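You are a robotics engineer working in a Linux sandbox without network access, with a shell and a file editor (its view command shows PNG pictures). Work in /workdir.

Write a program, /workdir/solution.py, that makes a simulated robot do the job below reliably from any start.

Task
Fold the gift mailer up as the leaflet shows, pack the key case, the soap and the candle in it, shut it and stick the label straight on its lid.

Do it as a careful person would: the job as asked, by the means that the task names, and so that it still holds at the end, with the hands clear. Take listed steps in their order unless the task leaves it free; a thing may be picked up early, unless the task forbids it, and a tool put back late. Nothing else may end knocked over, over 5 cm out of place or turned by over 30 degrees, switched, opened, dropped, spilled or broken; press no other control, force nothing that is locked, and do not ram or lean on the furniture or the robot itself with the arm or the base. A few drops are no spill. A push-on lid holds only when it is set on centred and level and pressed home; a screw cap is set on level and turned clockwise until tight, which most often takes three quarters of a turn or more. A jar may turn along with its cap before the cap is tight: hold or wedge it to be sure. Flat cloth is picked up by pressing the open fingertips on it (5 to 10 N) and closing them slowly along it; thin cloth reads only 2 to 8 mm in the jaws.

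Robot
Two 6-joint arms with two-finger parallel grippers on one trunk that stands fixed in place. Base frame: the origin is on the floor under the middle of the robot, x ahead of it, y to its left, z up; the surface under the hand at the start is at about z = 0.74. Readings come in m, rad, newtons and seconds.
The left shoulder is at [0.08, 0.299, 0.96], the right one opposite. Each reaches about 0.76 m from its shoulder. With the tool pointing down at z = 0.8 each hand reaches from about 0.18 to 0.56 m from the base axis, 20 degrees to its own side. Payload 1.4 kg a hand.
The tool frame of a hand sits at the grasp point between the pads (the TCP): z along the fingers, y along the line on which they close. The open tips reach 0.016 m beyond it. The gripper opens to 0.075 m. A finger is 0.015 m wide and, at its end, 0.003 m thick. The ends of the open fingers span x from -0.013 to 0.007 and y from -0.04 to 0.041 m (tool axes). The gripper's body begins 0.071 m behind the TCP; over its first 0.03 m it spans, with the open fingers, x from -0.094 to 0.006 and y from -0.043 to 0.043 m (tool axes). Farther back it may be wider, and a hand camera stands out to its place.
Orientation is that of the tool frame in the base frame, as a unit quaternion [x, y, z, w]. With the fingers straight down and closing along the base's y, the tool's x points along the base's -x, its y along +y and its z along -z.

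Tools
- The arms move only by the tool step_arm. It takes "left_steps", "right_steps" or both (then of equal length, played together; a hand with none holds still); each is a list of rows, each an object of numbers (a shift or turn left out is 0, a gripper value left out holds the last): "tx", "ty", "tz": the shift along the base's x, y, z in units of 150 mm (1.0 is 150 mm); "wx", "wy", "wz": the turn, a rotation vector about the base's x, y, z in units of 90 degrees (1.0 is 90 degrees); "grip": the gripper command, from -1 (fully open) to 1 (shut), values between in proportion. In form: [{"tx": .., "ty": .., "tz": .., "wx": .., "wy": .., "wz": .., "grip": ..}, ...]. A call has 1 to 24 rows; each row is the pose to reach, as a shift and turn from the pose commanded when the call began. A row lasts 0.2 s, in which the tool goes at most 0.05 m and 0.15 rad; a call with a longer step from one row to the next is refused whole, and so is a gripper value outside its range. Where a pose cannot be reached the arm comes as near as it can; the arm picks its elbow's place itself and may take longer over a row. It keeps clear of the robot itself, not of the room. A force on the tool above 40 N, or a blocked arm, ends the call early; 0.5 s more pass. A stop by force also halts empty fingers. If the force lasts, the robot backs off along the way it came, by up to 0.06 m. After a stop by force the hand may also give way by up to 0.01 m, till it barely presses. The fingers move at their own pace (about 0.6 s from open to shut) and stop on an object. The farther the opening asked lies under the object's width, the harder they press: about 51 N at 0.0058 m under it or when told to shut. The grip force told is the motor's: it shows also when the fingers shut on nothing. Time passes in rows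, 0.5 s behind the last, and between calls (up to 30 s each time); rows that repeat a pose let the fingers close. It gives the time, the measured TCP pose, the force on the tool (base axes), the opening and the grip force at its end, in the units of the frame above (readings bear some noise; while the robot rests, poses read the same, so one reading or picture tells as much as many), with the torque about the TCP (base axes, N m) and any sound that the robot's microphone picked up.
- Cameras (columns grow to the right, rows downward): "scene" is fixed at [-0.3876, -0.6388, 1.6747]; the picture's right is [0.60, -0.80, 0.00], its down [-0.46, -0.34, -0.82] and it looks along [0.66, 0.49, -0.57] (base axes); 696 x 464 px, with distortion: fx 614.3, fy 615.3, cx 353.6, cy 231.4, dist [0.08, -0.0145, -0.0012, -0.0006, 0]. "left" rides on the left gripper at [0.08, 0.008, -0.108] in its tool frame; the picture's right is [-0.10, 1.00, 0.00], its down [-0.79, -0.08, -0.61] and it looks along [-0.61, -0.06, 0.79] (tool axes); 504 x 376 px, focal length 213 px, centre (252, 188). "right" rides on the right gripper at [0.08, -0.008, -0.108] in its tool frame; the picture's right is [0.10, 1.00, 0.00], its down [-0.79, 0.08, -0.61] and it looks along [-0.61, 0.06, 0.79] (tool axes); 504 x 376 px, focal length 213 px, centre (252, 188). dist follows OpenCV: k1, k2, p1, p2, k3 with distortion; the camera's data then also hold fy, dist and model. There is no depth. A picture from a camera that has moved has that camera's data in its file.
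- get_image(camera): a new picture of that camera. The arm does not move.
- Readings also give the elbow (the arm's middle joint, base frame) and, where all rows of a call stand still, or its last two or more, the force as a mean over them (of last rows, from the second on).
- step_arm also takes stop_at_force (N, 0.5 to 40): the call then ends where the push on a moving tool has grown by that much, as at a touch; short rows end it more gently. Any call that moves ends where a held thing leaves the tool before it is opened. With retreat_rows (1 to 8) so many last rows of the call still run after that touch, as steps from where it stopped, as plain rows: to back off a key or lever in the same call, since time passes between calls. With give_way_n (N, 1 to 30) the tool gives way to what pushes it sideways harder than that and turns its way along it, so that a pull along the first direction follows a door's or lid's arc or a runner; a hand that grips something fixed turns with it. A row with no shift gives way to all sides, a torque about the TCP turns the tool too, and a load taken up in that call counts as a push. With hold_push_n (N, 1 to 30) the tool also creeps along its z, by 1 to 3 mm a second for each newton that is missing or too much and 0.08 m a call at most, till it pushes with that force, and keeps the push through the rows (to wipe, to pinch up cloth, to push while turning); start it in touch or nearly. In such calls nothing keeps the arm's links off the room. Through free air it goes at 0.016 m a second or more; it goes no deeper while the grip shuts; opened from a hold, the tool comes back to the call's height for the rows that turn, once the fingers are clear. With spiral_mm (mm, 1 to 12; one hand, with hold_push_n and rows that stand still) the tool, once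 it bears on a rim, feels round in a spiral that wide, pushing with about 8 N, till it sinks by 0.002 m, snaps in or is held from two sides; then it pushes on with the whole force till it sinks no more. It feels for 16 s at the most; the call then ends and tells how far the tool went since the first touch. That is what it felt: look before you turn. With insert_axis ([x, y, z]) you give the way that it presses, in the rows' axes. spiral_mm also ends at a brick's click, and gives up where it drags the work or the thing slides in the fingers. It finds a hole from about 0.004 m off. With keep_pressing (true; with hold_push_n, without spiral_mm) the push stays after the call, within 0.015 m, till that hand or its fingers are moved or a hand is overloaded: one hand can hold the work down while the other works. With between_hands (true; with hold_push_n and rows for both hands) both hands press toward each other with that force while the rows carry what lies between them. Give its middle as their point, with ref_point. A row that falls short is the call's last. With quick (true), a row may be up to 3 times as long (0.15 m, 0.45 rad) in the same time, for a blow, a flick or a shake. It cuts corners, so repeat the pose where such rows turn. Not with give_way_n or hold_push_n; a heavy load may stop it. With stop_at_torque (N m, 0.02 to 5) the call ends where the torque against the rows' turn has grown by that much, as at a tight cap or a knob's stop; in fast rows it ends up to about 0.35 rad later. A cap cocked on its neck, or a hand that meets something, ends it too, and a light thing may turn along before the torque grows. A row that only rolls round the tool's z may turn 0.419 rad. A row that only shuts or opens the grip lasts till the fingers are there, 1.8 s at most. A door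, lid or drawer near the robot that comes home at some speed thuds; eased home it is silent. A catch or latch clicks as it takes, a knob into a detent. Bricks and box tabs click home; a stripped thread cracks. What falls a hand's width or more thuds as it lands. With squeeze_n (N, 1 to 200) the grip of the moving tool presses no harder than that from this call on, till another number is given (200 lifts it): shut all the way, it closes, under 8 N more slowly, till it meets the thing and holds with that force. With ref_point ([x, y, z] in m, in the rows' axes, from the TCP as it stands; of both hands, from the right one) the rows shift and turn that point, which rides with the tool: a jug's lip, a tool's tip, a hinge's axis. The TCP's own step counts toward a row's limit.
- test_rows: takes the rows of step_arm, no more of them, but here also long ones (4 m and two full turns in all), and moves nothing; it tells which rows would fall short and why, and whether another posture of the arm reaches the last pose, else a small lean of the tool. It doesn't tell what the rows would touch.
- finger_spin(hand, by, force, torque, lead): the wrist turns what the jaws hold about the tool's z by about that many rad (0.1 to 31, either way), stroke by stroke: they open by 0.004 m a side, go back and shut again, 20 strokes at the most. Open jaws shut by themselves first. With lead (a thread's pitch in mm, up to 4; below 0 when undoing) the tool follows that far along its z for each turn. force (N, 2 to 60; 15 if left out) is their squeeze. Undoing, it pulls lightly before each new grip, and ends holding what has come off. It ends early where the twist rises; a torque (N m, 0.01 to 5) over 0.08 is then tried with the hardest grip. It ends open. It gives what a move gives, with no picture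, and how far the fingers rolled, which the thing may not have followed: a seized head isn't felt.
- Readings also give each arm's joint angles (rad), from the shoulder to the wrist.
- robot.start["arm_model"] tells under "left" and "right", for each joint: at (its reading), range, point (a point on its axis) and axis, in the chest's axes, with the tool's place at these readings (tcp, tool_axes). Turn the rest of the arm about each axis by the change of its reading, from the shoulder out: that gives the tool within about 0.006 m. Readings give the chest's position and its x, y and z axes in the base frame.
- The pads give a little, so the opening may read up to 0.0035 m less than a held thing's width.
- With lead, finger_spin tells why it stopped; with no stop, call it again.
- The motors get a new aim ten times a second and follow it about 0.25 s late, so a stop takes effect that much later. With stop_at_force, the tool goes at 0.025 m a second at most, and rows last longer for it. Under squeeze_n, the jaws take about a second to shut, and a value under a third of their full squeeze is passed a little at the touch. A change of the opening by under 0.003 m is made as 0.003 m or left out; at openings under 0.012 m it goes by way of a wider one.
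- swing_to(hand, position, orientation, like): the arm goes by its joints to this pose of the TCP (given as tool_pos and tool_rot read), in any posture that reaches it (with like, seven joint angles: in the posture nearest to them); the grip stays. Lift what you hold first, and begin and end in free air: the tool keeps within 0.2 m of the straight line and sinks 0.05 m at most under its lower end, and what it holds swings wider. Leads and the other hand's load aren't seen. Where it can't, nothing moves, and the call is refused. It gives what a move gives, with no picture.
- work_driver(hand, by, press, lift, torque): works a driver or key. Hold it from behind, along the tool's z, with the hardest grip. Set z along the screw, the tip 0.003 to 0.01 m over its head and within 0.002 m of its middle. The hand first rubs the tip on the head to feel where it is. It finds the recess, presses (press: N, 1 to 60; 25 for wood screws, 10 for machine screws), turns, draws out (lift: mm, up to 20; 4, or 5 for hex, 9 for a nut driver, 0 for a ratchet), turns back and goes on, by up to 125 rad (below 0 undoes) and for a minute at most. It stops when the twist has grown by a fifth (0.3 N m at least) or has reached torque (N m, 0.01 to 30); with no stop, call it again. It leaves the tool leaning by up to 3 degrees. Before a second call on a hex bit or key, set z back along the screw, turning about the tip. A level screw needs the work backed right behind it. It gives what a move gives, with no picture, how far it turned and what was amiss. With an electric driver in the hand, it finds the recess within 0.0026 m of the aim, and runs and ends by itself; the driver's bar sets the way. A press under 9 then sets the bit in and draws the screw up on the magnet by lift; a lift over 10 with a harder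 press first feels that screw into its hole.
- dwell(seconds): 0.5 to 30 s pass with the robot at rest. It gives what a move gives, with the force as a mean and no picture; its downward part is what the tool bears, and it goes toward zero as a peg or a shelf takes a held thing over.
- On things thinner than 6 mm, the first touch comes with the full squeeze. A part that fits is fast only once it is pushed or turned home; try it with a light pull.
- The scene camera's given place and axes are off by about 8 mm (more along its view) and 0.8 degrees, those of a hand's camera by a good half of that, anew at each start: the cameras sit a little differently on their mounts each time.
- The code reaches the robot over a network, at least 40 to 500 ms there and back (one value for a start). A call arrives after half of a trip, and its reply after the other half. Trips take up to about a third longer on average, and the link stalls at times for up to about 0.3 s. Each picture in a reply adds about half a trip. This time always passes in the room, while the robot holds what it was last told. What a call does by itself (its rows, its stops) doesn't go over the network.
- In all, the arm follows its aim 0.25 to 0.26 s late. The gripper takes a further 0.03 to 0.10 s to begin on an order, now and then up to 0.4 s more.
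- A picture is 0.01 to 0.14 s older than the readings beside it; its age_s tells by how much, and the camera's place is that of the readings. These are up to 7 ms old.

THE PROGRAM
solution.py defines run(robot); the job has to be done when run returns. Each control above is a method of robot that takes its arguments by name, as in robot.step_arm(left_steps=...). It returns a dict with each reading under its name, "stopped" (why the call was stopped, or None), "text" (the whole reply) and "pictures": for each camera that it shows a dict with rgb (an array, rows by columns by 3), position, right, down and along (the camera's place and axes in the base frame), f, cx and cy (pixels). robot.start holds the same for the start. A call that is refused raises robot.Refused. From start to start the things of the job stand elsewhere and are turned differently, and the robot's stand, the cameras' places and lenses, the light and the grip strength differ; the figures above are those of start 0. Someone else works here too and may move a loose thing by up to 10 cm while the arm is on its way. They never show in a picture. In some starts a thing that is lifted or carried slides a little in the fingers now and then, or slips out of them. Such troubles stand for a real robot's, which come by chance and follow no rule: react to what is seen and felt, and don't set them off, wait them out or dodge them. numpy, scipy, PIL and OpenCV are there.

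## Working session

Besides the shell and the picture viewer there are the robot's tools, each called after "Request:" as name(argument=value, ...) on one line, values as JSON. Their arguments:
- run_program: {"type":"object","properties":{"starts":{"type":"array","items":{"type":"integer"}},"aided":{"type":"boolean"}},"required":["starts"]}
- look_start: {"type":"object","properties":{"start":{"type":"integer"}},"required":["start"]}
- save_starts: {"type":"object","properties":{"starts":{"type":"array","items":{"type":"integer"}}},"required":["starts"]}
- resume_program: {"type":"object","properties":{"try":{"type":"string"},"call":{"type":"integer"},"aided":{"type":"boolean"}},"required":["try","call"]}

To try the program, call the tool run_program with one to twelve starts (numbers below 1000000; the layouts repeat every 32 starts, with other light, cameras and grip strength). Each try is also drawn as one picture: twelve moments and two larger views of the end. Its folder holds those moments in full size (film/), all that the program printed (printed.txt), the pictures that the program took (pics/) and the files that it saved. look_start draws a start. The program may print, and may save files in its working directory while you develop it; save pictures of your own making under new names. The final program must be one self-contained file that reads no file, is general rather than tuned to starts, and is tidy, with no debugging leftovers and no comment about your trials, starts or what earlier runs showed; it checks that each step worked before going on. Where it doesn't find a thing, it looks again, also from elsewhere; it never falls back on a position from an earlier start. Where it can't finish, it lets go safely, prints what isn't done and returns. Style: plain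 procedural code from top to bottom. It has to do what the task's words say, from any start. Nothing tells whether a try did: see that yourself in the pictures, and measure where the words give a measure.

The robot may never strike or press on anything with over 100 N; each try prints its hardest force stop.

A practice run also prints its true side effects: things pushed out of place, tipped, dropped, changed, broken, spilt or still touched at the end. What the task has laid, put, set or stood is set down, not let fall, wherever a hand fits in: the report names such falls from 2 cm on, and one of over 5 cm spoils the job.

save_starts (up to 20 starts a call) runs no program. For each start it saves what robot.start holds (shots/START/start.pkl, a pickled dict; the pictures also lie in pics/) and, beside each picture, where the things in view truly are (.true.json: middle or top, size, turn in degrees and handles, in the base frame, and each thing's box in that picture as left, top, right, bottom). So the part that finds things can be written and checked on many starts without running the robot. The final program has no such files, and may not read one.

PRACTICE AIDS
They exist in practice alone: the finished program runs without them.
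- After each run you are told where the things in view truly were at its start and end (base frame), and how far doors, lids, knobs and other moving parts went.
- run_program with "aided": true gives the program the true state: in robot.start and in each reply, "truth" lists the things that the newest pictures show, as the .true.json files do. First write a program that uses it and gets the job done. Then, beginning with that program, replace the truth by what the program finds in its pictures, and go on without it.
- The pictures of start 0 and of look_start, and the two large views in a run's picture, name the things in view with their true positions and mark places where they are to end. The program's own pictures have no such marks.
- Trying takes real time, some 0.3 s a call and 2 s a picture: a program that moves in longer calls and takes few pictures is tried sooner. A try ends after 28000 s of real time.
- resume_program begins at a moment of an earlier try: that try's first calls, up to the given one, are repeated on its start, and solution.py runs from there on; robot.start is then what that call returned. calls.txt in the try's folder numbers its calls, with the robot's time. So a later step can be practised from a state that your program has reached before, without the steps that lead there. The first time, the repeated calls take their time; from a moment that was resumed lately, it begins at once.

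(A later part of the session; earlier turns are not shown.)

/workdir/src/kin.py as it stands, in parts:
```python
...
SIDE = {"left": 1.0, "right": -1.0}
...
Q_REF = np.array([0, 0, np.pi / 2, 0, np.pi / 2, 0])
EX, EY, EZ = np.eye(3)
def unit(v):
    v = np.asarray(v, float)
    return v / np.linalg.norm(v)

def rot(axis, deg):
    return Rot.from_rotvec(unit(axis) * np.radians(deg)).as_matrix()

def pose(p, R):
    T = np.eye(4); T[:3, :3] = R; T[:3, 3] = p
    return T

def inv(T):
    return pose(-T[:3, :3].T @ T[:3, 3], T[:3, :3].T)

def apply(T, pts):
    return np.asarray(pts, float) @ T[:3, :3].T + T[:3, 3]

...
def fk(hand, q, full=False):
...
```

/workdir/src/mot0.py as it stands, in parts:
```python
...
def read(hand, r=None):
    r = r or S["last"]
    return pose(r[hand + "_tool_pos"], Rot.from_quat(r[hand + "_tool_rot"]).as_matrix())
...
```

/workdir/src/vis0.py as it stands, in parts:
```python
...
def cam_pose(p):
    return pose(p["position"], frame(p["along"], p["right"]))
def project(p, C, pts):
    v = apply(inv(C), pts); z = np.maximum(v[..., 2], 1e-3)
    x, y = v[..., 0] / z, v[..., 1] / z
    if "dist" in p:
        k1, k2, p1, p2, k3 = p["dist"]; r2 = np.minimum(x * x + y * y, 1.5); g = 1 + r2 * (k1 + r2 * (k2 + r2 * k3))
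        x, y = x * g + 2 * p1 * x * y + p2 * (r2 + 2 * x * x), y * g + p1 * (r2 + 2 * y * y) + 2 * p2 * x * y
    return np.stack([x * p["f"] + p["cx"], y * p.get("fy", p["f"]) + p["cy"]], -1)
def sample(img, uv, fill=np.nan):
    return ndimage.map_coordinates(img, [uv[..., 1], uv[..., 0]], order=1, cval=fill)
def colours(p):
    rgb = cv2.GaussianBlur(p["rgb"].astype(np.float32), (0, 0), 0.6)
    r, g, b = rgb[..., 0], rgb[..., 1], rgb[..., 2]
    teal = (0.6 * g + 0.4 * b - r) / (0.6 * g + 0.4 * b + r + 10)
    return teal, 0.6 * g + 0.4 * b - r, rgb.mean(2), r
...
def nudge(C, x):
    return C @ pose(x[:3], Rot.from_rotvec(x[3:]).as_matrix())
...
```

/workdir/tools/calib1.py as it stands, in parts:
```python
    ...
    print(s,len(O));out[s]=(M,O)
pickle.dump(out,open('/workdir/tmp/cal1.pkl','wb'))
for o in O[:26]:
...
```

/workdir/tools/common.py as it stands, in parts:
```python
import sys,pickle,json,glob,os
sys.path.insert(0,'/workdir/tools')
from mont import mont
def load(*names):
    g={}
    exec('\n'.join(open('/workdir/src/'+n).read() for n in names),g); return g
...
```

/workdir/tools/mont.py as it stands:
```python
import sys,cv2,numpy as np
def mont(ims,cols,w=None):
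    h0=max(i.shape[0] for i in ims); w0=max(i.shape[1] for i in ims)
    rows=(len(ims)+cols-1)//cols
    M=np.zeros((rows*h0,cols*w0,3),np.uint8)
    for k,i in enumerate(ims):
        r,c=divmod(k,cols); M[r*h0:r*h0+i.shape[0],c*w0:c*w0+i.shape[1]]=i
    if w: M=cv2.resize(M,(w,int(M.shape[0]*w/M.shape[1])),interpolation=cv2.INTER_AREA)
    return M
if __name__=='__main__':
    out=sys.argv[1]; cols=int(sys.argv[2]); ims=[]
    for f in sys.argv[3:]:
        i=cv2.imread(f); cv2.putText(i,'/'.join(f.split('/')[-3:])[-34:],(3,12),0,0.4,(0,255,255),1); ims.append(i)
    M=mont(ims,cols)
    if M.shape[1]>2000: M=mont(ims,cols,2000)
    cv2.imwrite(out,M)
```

```bash
cd /workdir; cat > tools/calib2.py <<'E'
import sys; sys.path.insert(0,'/workdir/tools')
from common import *
globals().update(load('kin.py','vis0.py'))
from scipy.optimize import least_squares
D=pickle.load(open('/workdir/tmp/cal1.pkl','rb'))
def grav(h,q):
    T,P,A=fk(h,q,True)
    pts=[(1.47,(P[1]+P[2])/2,1),(0.98,(P[2]+P[3])/2,2),(0.47,P[3]*.3+P[4]*.7,3),(0.4,apply(T,[-0.044,0,-0.15]),4),(0.7,apply(T,[-0.04,0,-0.085]),5)]
    return np.array([sum(m*9.81*np.cross(p-P[i],-EZ)@A[i] for m,p,k in pts if k>=i) for i in range(6)])
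def diff(A,B):
    E=inv(A)@B;return np.r_[E[:3,3],Rot.from_matrix(E[:3,:3]).as_rotvec()]
import matplotlib; matplotlib.use('Agg'); import matplotlib.pyplot as plt
fig,ax=plt.subplots(8,6,figsize=(17,13));row=0
for s,(M,O) in D.items():
  for h in SIDE:
    Oh=[o for o in O if o['h']==h];segs=sorted({o['seg'] for o in Oh})
    mount=inv(Oh[0]['T'])@Oh[0]['C0']
    # linear model per observation: err = Jq*(b + dq_i) + mount + blank shift ; dq_i free with prior
    n=len(Oh);N=12+3*len(segs)+6*n+6;Hs=np.zeros((N,N));g=np.zeros(N);rows=[]
    for i,o in enumerate(Oh):
        o['tau']=grav(h,o['q']);C=fk(h,o['q'])@mount;e=diff(C,o['C'])
        Jq=np.stack([diff(C,fk(h,o['q']+1e-5*d)@mount)/1e-5 for d in np.eye(6)],1)
        Jm=np.stack([diff(C,M@pose(d[:3]*[1,1,0]*1e-5,rot(EZ,np.degrees(d[2]*1e-5)))@inv(M)@C)/1e-5 for d in np.eye(3)],1)
        J=np.zeros((6,N));J[:,:6]=Jq;J[:,6:12]=np.eye(6);J[:,-6:]=Jq*o['tau']
        for k in range(segs.index(o['seg'])+1): J[:,12+3*k:15+3*k]=Jm
        a=12+3*len(segs)+6*i;J[:,a:a+6]=Jq
        Wt=np.linalg.inv(np.linalg.inv(o['H']/0.5**2)+np.diag([2e-4]*3+[1e-3]*3)**2)
        Hs+=J.T@Wt@J;g+=J.T@Wt@e;rows.append((J,e))
    sd=np.r_[[0.03]*6,[0.003]*3,[0.006]*3,([3e-4,3e-4,2e-3] if h=='left' else [0.01,0.01,0.02]),[0.002,0.002,0.006]*(len(segs)-1),[0.004,0.002,0.002,0.004,0.015,0.015]*n,[0.003]*3+[0.01]*3]
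    x=np.linalg.solve(Hs+np.diag(1/sd**2),g);dq=np.degrees(x[12+3*len(segs):-6].reshape(n,6)+x[:6]+np.array([o['tau'] for o in Oh])*x[-6:])
    print(s,h,'b',np.degrees(x[:6]),'mount',x[6:9]*1000,np.degrees(x[9:12]),'c',np.degrees(x[-6:]),'res',np.std([(J@x-e)[:3] for J,e in rows])*1000)
    for j in range(6):
        ax[row,j].scatter([o['tau'][j] if j else o['dq'][0] for o in Oh],dq[:,j],c=['r' if o['touch'] else('b' if o['dq'][j]>0 else 'g') for o in Oh],s=14)
    row+=1
plt.tight_layout();plt.savefig('/workdir/tmp/m.png',dpi=90)
E
python3 tools/calib2.py
```

```text
Traceback (most recent call last):
  File "/workdir/tools/calib2.py", line 12, in <module>
    import matplotlib; matplotlib.use('Agg'); import matplotlib.pyplot as plt
    ^^^^^^^^^^^^^^^^^
ModuleNotFoundError: No module named 'matplotlib'
```

```bash
cd /workdir; cat >> tools/common.py <<'E'
import cv2
def scatter(x,y,c=None,w=270,h=140,line=False,title=''):
    im=np.full((h,w,3),255,'u1');x=np.array(x,float);y=np.array(y,float)
    x0,x1,y0,y1=x.min(),x.max()+1e-9,y.min(),y.max()+1e-9
    X=lambda v:int(40+(v-x0)/(x1-x0)*(w-48));Y=lambda v:int(h-16-(v-y0)/(y1-y0)*(h-24))
    if x0<0<x1: cv2.line(im,(X(0),0),(X(0),h),(200,200,200))
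    if y0<0<y1: cv2.line(im,(0,Y(0)),(w,Y(0)),(200,200,200))
    col={'r':(0,0,255),'b':(255,0,0),'g':(0,160,0),'k':(0,0,0)}
    for i in range(len(x)): cv2.circle(im,(X(x[i]),Y(y[i])),2,col[c[i]] if c else (0,0,0),-1)
    for t,p in((f'{y1:.2f}',(0,12)),(f'{y0:.2f}',(0,h-16)),(f'{x0:.2f}',(36,h-3)),(f'{x1:.2f}',(w-40,h-3)),(title,(w//2-30,h-3))): cv2.putText(im,t,p,0,0.35,(0,0,0))
    cv2.rectangle(im,(0,0),(w-1,h-1),(128,128,128));return im
E
sed -i 's/^import matplotlib.*//; s/^fig,ax=.*/ims=[];row=0/; s/ax\[row,j\].scatter(\(.*\),s=14)/ims.append(scatter(\1))/; s/^plt.tight.*/cv2.imwrite("\/workdir\/tmp\/m.png",mont(ims,6))/' tools/calib2.py; python3 tools/calib2.py
```

```text
9 left b [-0.05 -1.59  0.74 -1.82 -0.84  0.26] mount [ 3.77 -3.7  -2.55] [-0.64  0.22  0.01] c [0.   0.1  0.05 0.26 0.02 0.01] res 0.3079013809502315
9 right b [ 0.27  0.1   0.06  0.23  1.17 -3.45] mount [-3.28  2.51 -7.61] [-0.05  0.6   0.41] c [ 0.    0.03 -0.09  0.02 -0.02  0.  ] res 0.19144674653419522
21 left b [-1.43  0.99 -0.8   2.5  -0.17  1.62] mount [-4.65  1.05 -4.55] [0.63 0.04 0.12] c [ 0.   -0.01  0.13 -0.15  0.03 -0.02] res 0.2351228144880799
21 right b [-0.01 -0.07 -0.24 -1.94 -1.07  0.96] mount [-1.79 -1.43 -3.1 ] [-0.34  0.    0.12] c [ 0.    0.02 -0.01 -0.03  0.07  0.01] res 0.18770078318948027
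13 left b [-1.39  1.23 -1.48  2.44 -0.45 -0.13] mount [-3.95  0.65  4.9 ] [0.4  0.02 0.17] c [ 0.   -0.01  0.23 -0.3   0.11 -0.02] res 0.17339218579282484
13 right b [ 0.9  -0.71  0.21 -1.9   2.71  1.81] mount [-0.25 -1.17 -5.46] [-0.44 -0.29 -0.12] c [ 0.    0.06 -0.06  0.14  0.   -0.  ] res 0.1712074826714111
20 left b [-0.01  0.23 -0.69  1.01  1.12 -3.08] mount [ 0.28  0.72 -0.92] [ 0.46 -0.2  -0.01] c [ 0.    0.04  0.09  0.07 -0.02 -0.  ] res 0.3322760492671759
20 right b [ 0.07  0.03 -0.31 -0.16  0.22  0.17] mount [2.29 5.04 3.35] [-0.2   0.02 -0.07] c [ 0.    0.03 -0.02 -0.03  0.06 -0.  ] res 0.20093199317202268
```

View /workdir/tmp/m.png

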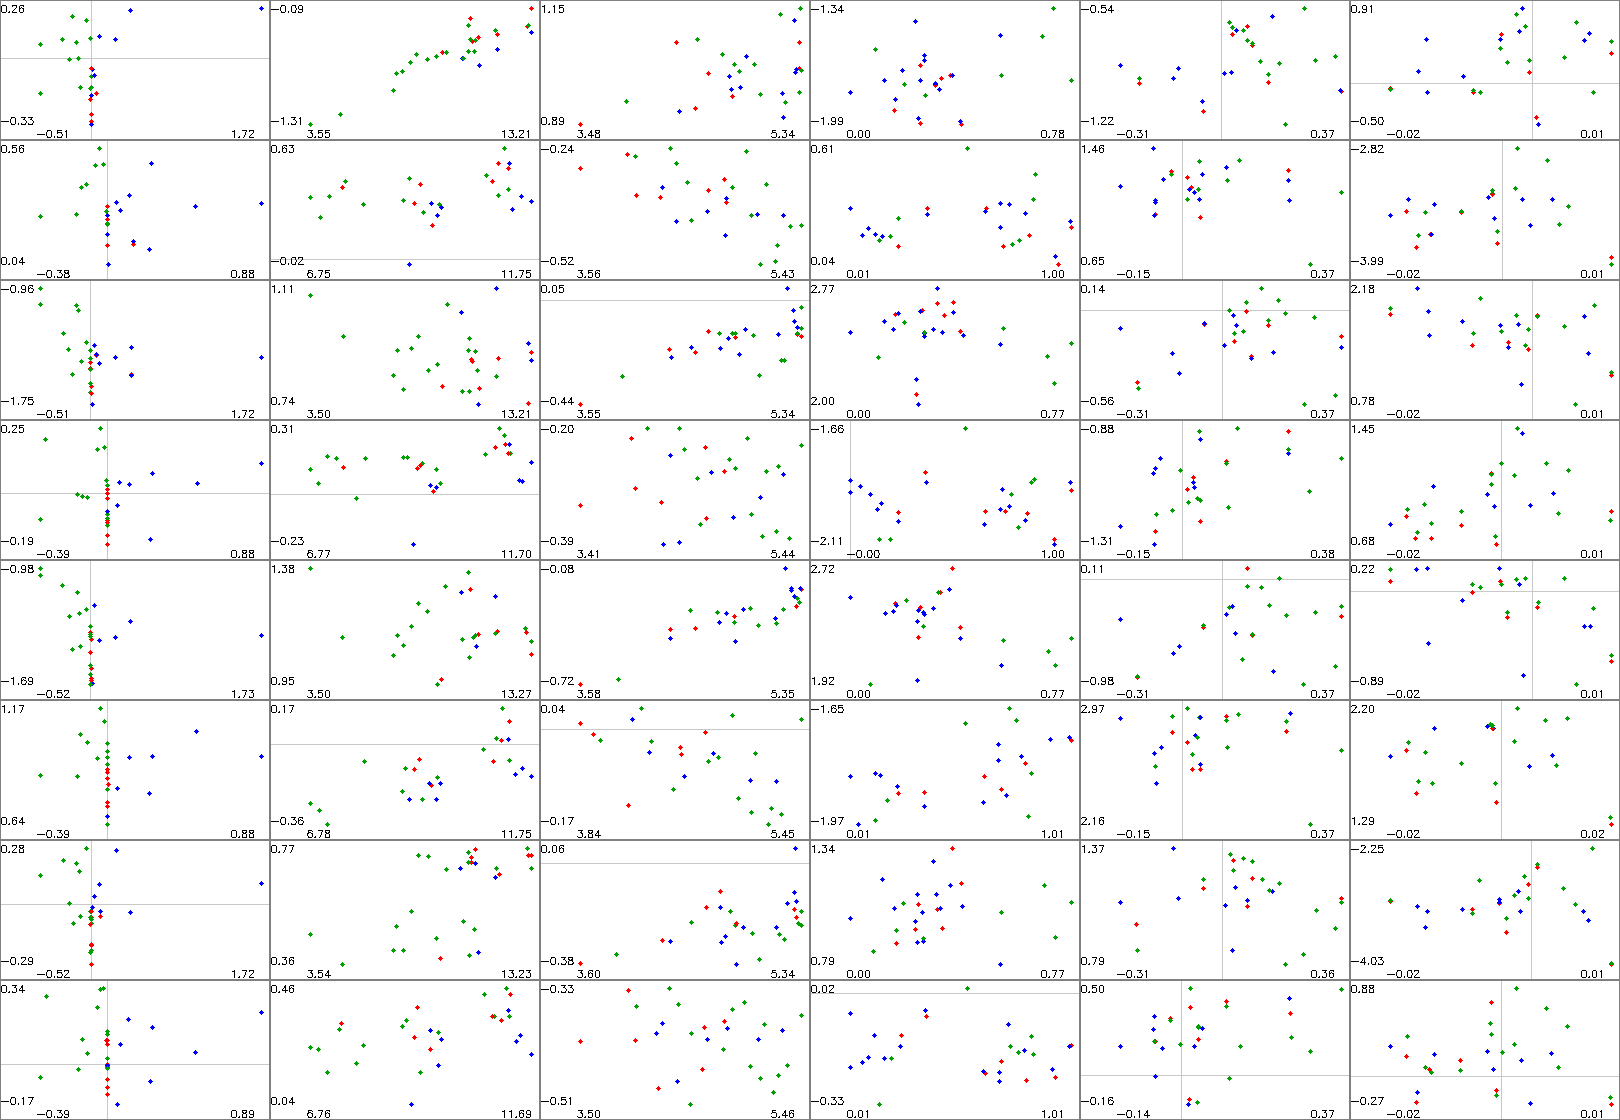

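```bash
cd /workdir; cat > tools/calib3.py <<'E'
import sys; sys.path.insert(0,'/workdir/tools')
from common import *
globals().update(load('kin.py','vis0.py'))
exec(open('/workdir/tools/calib2.py').read().split('from scipy.optimize import least_squares')[1].split('ims=[]')[0])
def tw(C,p,a,lin=False):
    R=C[:3,:3].T
    return np.r_[R@a,0,0,0] if lin else np.r_[R@np.cross(a,C[:3,3]-p),R@a]
def feats(h,o,mount,kind):
    T,P,A=fk(h,o['q'],True);C=T@mount;Jq=np.stack([tw(C,P[i],A[i]) for i in range(6)],1);tau=grav(h,o['q'])
    J=[Jq,np.eye(6)];sd=[0.025]*6+[0.003]*3+[0.006]*3
    if 'c' in kind: J.append(Jq*tau);sd+=[0.001]*3+[0.004]*3
    if 'd' in kind: J.append(Jq*np.sign(o['dq']));sd+=[0.003]*6
    if 'g' in kind: J.append(Jq*np.tanh(tau/0.05));sd+=[0.003]*6
    if 's' in kind: J.append(Jq*(o['q']-Q_REF));sd+=[0.005]*6
    if 'B' in kind: J.append(np.stack([tw(C,P[0],e,l) for l in(1,0) for e in np.eye(3)],1));sd+=[0.002]*3+[0.004]*3
    if 'L' in kind: J.append(np.stack([tw(C,0,unit(P[i+1]-P[i]),1) for i in (1,2,3)],1));sd+=[0.002]*3
    if 'X' in kind: J.append(np.stack([tw(C,P[i],v) for i in(1,2,3) for v in (unit(P[i+1]-P[i]),np.cross(A[i],unit(P[i+1]-P[i])))],1));sd+=[0.004]*6
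    if 'Y' in kind: J.append(np.stack([tw(C,P[i],v)*tau[i] for i in(1,) for v in (A[i],)]+[tw(C,P[1],A[1])*tau[2]],1));sd+=[0.001]*2
    return C,Jq,np.hstack(J),sd
for kind in ['','c','d','g','s','B','L','X','cd','cB','cs','cdB','cdsBLX']:
  E=[];X=[];ev=0;ET=[]
  for s,(M,O) in D.items():
   for h in SIDE:
    Oh=[o for o in O if o['h']==h];segs=sorted({o['seg'] for o in Oh});mount=inv(Oh[0]['T'])@Oh[0]['C0'];Js=[];es=[];Rs=[]
    for o in Oh:
        C,Jq,J,sd=feats(h,o,mount,kind);Jm=np.stack([tw(C,0,EX,1),tw(C,0,EY,1),tw(C,M[:3,3],EZ)],1)
        Js.append(np.hstack([J]+[Jm*(k<=segs.index(o['seg'])) for k in range(len(segs))]));es.append(diff(C,o['C']))
        Rs.append(np.linalg.inv(o['H']/0.4**2)+Jq@np.diag([0.002,0.001,0.001,0.002,0.003,0.004])**2@Jq.T+np.diag([2e-4]*3+[5e-4]*3)**2)
    n0=len(sd);sd=np.r_[sd,([3e-4,3e-4,2e-3] if h=='left' else [0.01,0.01,0.02]),[0.0015,0.0015,0.005]*(len(segs)-1)]
    from scipy.linalg import block_diag
    J=np.vstack(Js);e=np.concatenate(es);K=J@np.diag(sd**2)@J.T+block_diag(*Rs);Ki=np.linalg.inv(K);a=Ki@e
    ev+=-0.5*e@a-0.5*np.linalg.slogdet(K)[1];X.append((sd**2*(J.T@a))[:n0])
    tipc=apply(inv(mount),[0.002,0,0.016])
    for i,o in enumerate(Oh):
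        sl=slice(6*i,6*i+6);r=np.linalg.solve(Ki[sl,sl],a[sl]);E.append(o['C'][:3,:3]@(r[:3]+np.cross(r[3:],tipc)))
  print(kind,round(ev),np.std(E,0)*1000)
  if kind in('cd','cB'): print('   mean',np.mean(X,0)[12:]*1000,'\n   sd',np.std(X,0)[12:]*1000)
E
python3 tools/calib3.py
cat > /tmp/t.py <<'E'
import sys; sys.path.insert(0,'/workdir/tools')
from common import *
ims=[]
for s in range(0,12):
  for h in('left','right'):
    p=pickle.load(open(f'/workdir/shots/{s}/start.pkl','rb'))['pictures'][h]
    if s<3: print(p['f'],p['cx'],p['cy'],list(p))
    ims.append(cv2.resize(p['rgb'][140:230,160:345,::-1],None,fx=2,fy=2))
cv2.imwrite('/workdir/tmp/m.png',mont(ims,4))
E
python3 /tmp/t.py
```

```text
 7103 [1.12 1.46 1.25]
c 7201 [1.12 1.45 1.17]
d 7098 [1.1  1.36 1.26]
g 7095 [1.12 1.47 1.25]
s 7203 [1.12 1.34 1.2 ]
B 7722 [0.87 1.06 0.74]
L 7212 [1.16 1.53 1.21]
X 7135 [1.15 1.51 1.24]
cd 7186 [1.1  1.38 1.18]
   mean [ 0.    0.73  0.32  0.6   0.39 -0.1  -1.41 -0.46  0.19  0.07 -0.3  -0.63] 
   sd [0.   0.47 1.34 1.98 1.37 0.21 0.53 0.45 0.61 0.32 0.29 0.53]
cB 7746 [0.86 1.03 0.69]
   mean [ 0.    0.59  0.09  1.9   1.22 -0.02  1.65  0.28 -1.32  0.51 -8.1   0.17] 
   sd [0.   0.21 0.63 1.4  0.93 0.08 4.18 1.35 0.55 8.32 3.01 0.17]
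cs 7231 [1.06 1.38 1.18]
cdB 7695 [0.84 1.   0.69]
cdsBLX 7655 [0.89 0.99 0.7 ]
212.7 252.0 188.0 ['position', 'right', 'down', 'along', 'f', 'cx', 'cy', 'age_s', 'rgb']
212.7 252.0 188.0 ['position', 'right', 'down', 'along', 'f', 'cx', 'cy', 'age_s', 'rgb']
212.7 252.0 188.0 ['position', 'right', 'down', 'along', 'f', 'cx', 'cy', 'age_s', 'rgb']
212.7 252.0 188.0 ['position', 'right', 'down', 'along', 'f', 'cx', 'cy', 'age_s', 'rgb']
212.7 252.0 188.0 ['position', 'right', 'down', 'along', 'f', 'cx', 'cy', 'age_s', 'rgb']
212.7 252.0 188.0 ['position', 'right', 'down', 'along', 'f', 'cx', 'cy', 'age_s', 'rgb']
```

View /workdir/tmp/m.png

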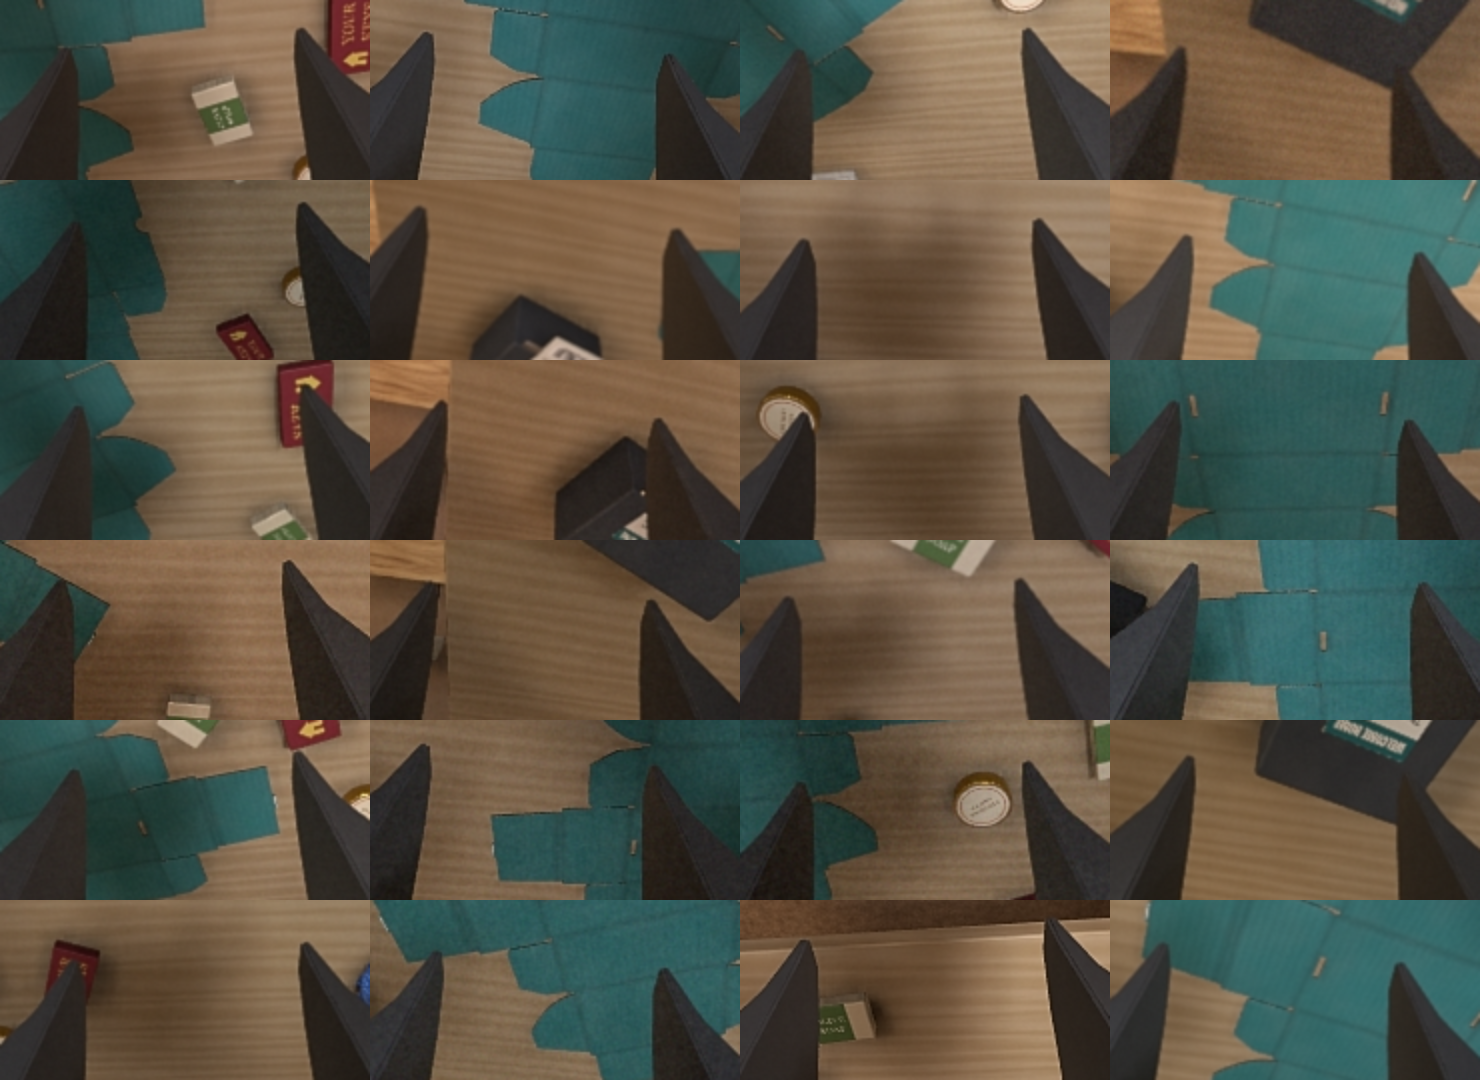

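```bash
cd /workdir; cat > /tmp/t.py <<'E'
import sys; sys.path.insert(0,'/workdir/tools')
from common import *
globals().update(load('kin.py','vis0.py'))
F0=np.array([(0.006,0.057,-0.04),(0.006,0.048,-0.02),(0.006,0.0435,0.0),(0.006,0.0395,0.016),(0.006,0.0375,0.016),(-0.002,0.0375,0.016),(-0.015,0.0375,0),(-0.037,0.0375,-0.018)])
def samples(F):
    P=[];Tn=[]
    for sg in(1,-1):
        G=F*[1,sg,1]
        for k,(a,b) in enumerate(zip(G,G[1:])):
            n=[8,8,8,2,3,8,8][k]
            for t in (np.arange(n)+.5)/n: P.append(a+t*(b-a));Tn.append((b-a)*sg)
    return np.array(P),np.array(Tn)
def fit(p,cov,C0,F,x=None):
    P,Tn=samples(F)
    if x is None:
        best=-1e9
        uv=project(p,C0,P);tv=project(p,C0,P+Tn*.01)-uv;tv/=np.linalg.norm(tv,axis=1)[:,None];nv=np.c_[-tv[:,1],tv[:,0]]
        g=np.array([(a,b) for a in range(-18,19) for b in range(-18,19)])
        sc=np.clip(sample(cov,uv+g[:,None]+3*nv,0)-sample(cov,uv+g[:,None]-3*nv,0),-15,15).sum(1);sh=g[sc.argmax()]
        x=np.r_[-sh*0.15/213,0,0,0,0]
    for reach in(5,4,3,2.5):
        C=nudge(C0,x);uv=project(p,C,P);tv=project(p,C,P+Tn*.01)-uv;tv/=np.linalg.norm(tv,axis=1)[:,None];nv=np.c_[-tv[:,1],tv[:,0]]
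        s=np.linspace(-reach,reach,21);v=sample(cov,uv[:,None]+s[None,:,None]*nv[:,None],0);lo=v[:,:2].mean(1);hi=v[:,-2:].mean(1);ok=(hi>lo+14)&(lo<0.45*hi)
        off=(0.5-np.clip((v-lo[:,None])/(hi-lo+1e-6)[:,None],0,1).mean(1))*2*reach*21/20
        J=np.stack([((project(p,nudge(C0,x+e*1e-5),P)-uv)*nv).sum(1)/1e-5 for e in np.eye(6)],1);w=ok/(1+(off/(reach/3))**2)/0.5**2;pr=1/np.array([.003]*3+[.006]*3)**2
        d=np.linalg.solve(J.T@(J*w[:,None])+np.diag(pr),J.T@(w*off)-pr*x);x=x+d
    return x,uv+nv*off[:,None],nv,w,off-J@d
obs=[]
for s in range(32):
    d=pickle.load(open(f'/workdir/shots/{s}/start.pkl','rb'))
    for h in SIDE:
        p=d['pictures'][h];T=pose(d[h+'_tool_pos'],Rot.from_quat(d[h+'_tool_rot']).as_matrix())
        obs.append([p,np.abs(colours(p)[1]),inv(T)@cam_pose(p),None,h,s])
mt={}
for h in SIDE:
    Cs=np.array([o[2] for o in obs if o[4]==h]);mt[h]=pose(Cs[:,:3,3].mean(0),Rot.from_matrix(Cs[:,:3,:3]).mean().as_matrix());print(h,np.round(mt[h][:3].T,4).tolist())
F=F0.copy()
for it in range(8):
    Hs=np.zeros((F.size,)*2);gs=np.zeros(F.size);rr=[]
    for o in obs:
        p,cov,_,x,h,s=o;C0=mt[h];x,uv,nv,w,r=fit(p,cov,C0,F,x);o[3]=x
        if w.sum()<150: continue
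        rr.append(np.sqrt((w*r*r).sum()/w.sum()))
        res=lambda F,x:((project(p,nudge(C0,x),samples(F)[0])-uv)*nv).sum(1)
        r=res(F,x);Jc=np.stack([(res(F,x+e*1e-5)-r)/1e-5 for e in np.eye(6)],1);Jh=np.stack([(res(F+e.reshape(-1,3)*1e-5,x)-r)/1e-5 for e in np.eye(F.size)],1)
        pr=1/np.array([.003]*3+[.006]*3)**2;Hc=np.linalg.inv(Jc.T@(Jc*w[:,None])+np.diag(pr));B=Jh.T@(Jc*w[:,None])
        Hs+=Jh.T@(Jh*w[:,None])-B@Hc@B.T;gs+=Jh.T@(r*w)-B@Hc@(Jc.T@(r*w)+pr*x)
    sd=np.full(F.shape,0.002);sd[:5,0]=3e-4;sd[4:,1]=2e-4;sd[3:6,2]=1e-4;pr=1/sd.ravel()**2
    F=F-np.linalg.solve(Hs+np.diag(pr),gs+pr*(F-F0).ravel()).reshape(-1,3)
print(len(rr),np.mean(rr),np.round(F*1000,1).tolist())
X=np.array([o[3] for o in obs]);print(X.mean(0)*1000,X.std(0)*1000)
for o in obs:
    if o[5] in(9,21,13,20): print(o[5],o[4],o[3][:3]*1000,np.degrees(o[3][3:]))
E
python3 /tmp/t.py
```

```text
left [[-0.0971, 0.9953, -0.0001], [-0.7871, -0.0768, -0.612], [-0.6091, -0.0594, 0.7908], [0.0799, 0.0078, -0.1087]]
right [[0.0978, 0.9952, 0.0005], [-0.787, 0.0777, -0.6121], [-0.6092, 0.0595, 0.7908], [0.0799, -0.0078, -0.108]]
64 0.17337685919824986 [[6.1, 56.6, -40.1], [6.7, 44.3, -12.5], [7.2, 40.5, 6.4], [5.7, 39.9, 15.9], [5.0, 37.5, 15.9], [-5.2, 37.4, 16.1], [-18.8, 37.8, 3.5], [-34.3, 38.4, -17.7]]
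[-0.06  0.32  1.3  -0.28  1.38  0.68] [2.65 2.73 5.39 4.77 4.02 4.71]
9 left [ 3.24 -2.64 -1.55] [-0.4   0.13  0.2 ]
9 right [-2.33  1.86 -6.26] [0.12 0.21 0.62]
13 left [-4.34 -0.83  6.67] [0.16 0.02 0.15]
13 right [-1.11 -1.07 -2.9 ] [ 0.22 -0.08 -0.07]
20 left [-0.87  0.03  0.01] [0.38 0.04 0.01]
20 right [2.37 5.34 5.09] [-0.05  0.23  0.37]
21 left [-4.13 -2.55 -2.91] [ 0.43  0.05 -0.08]
21 right [-1.51 -2.26 -2.75] [-0.45 -0.11  0.42]
```

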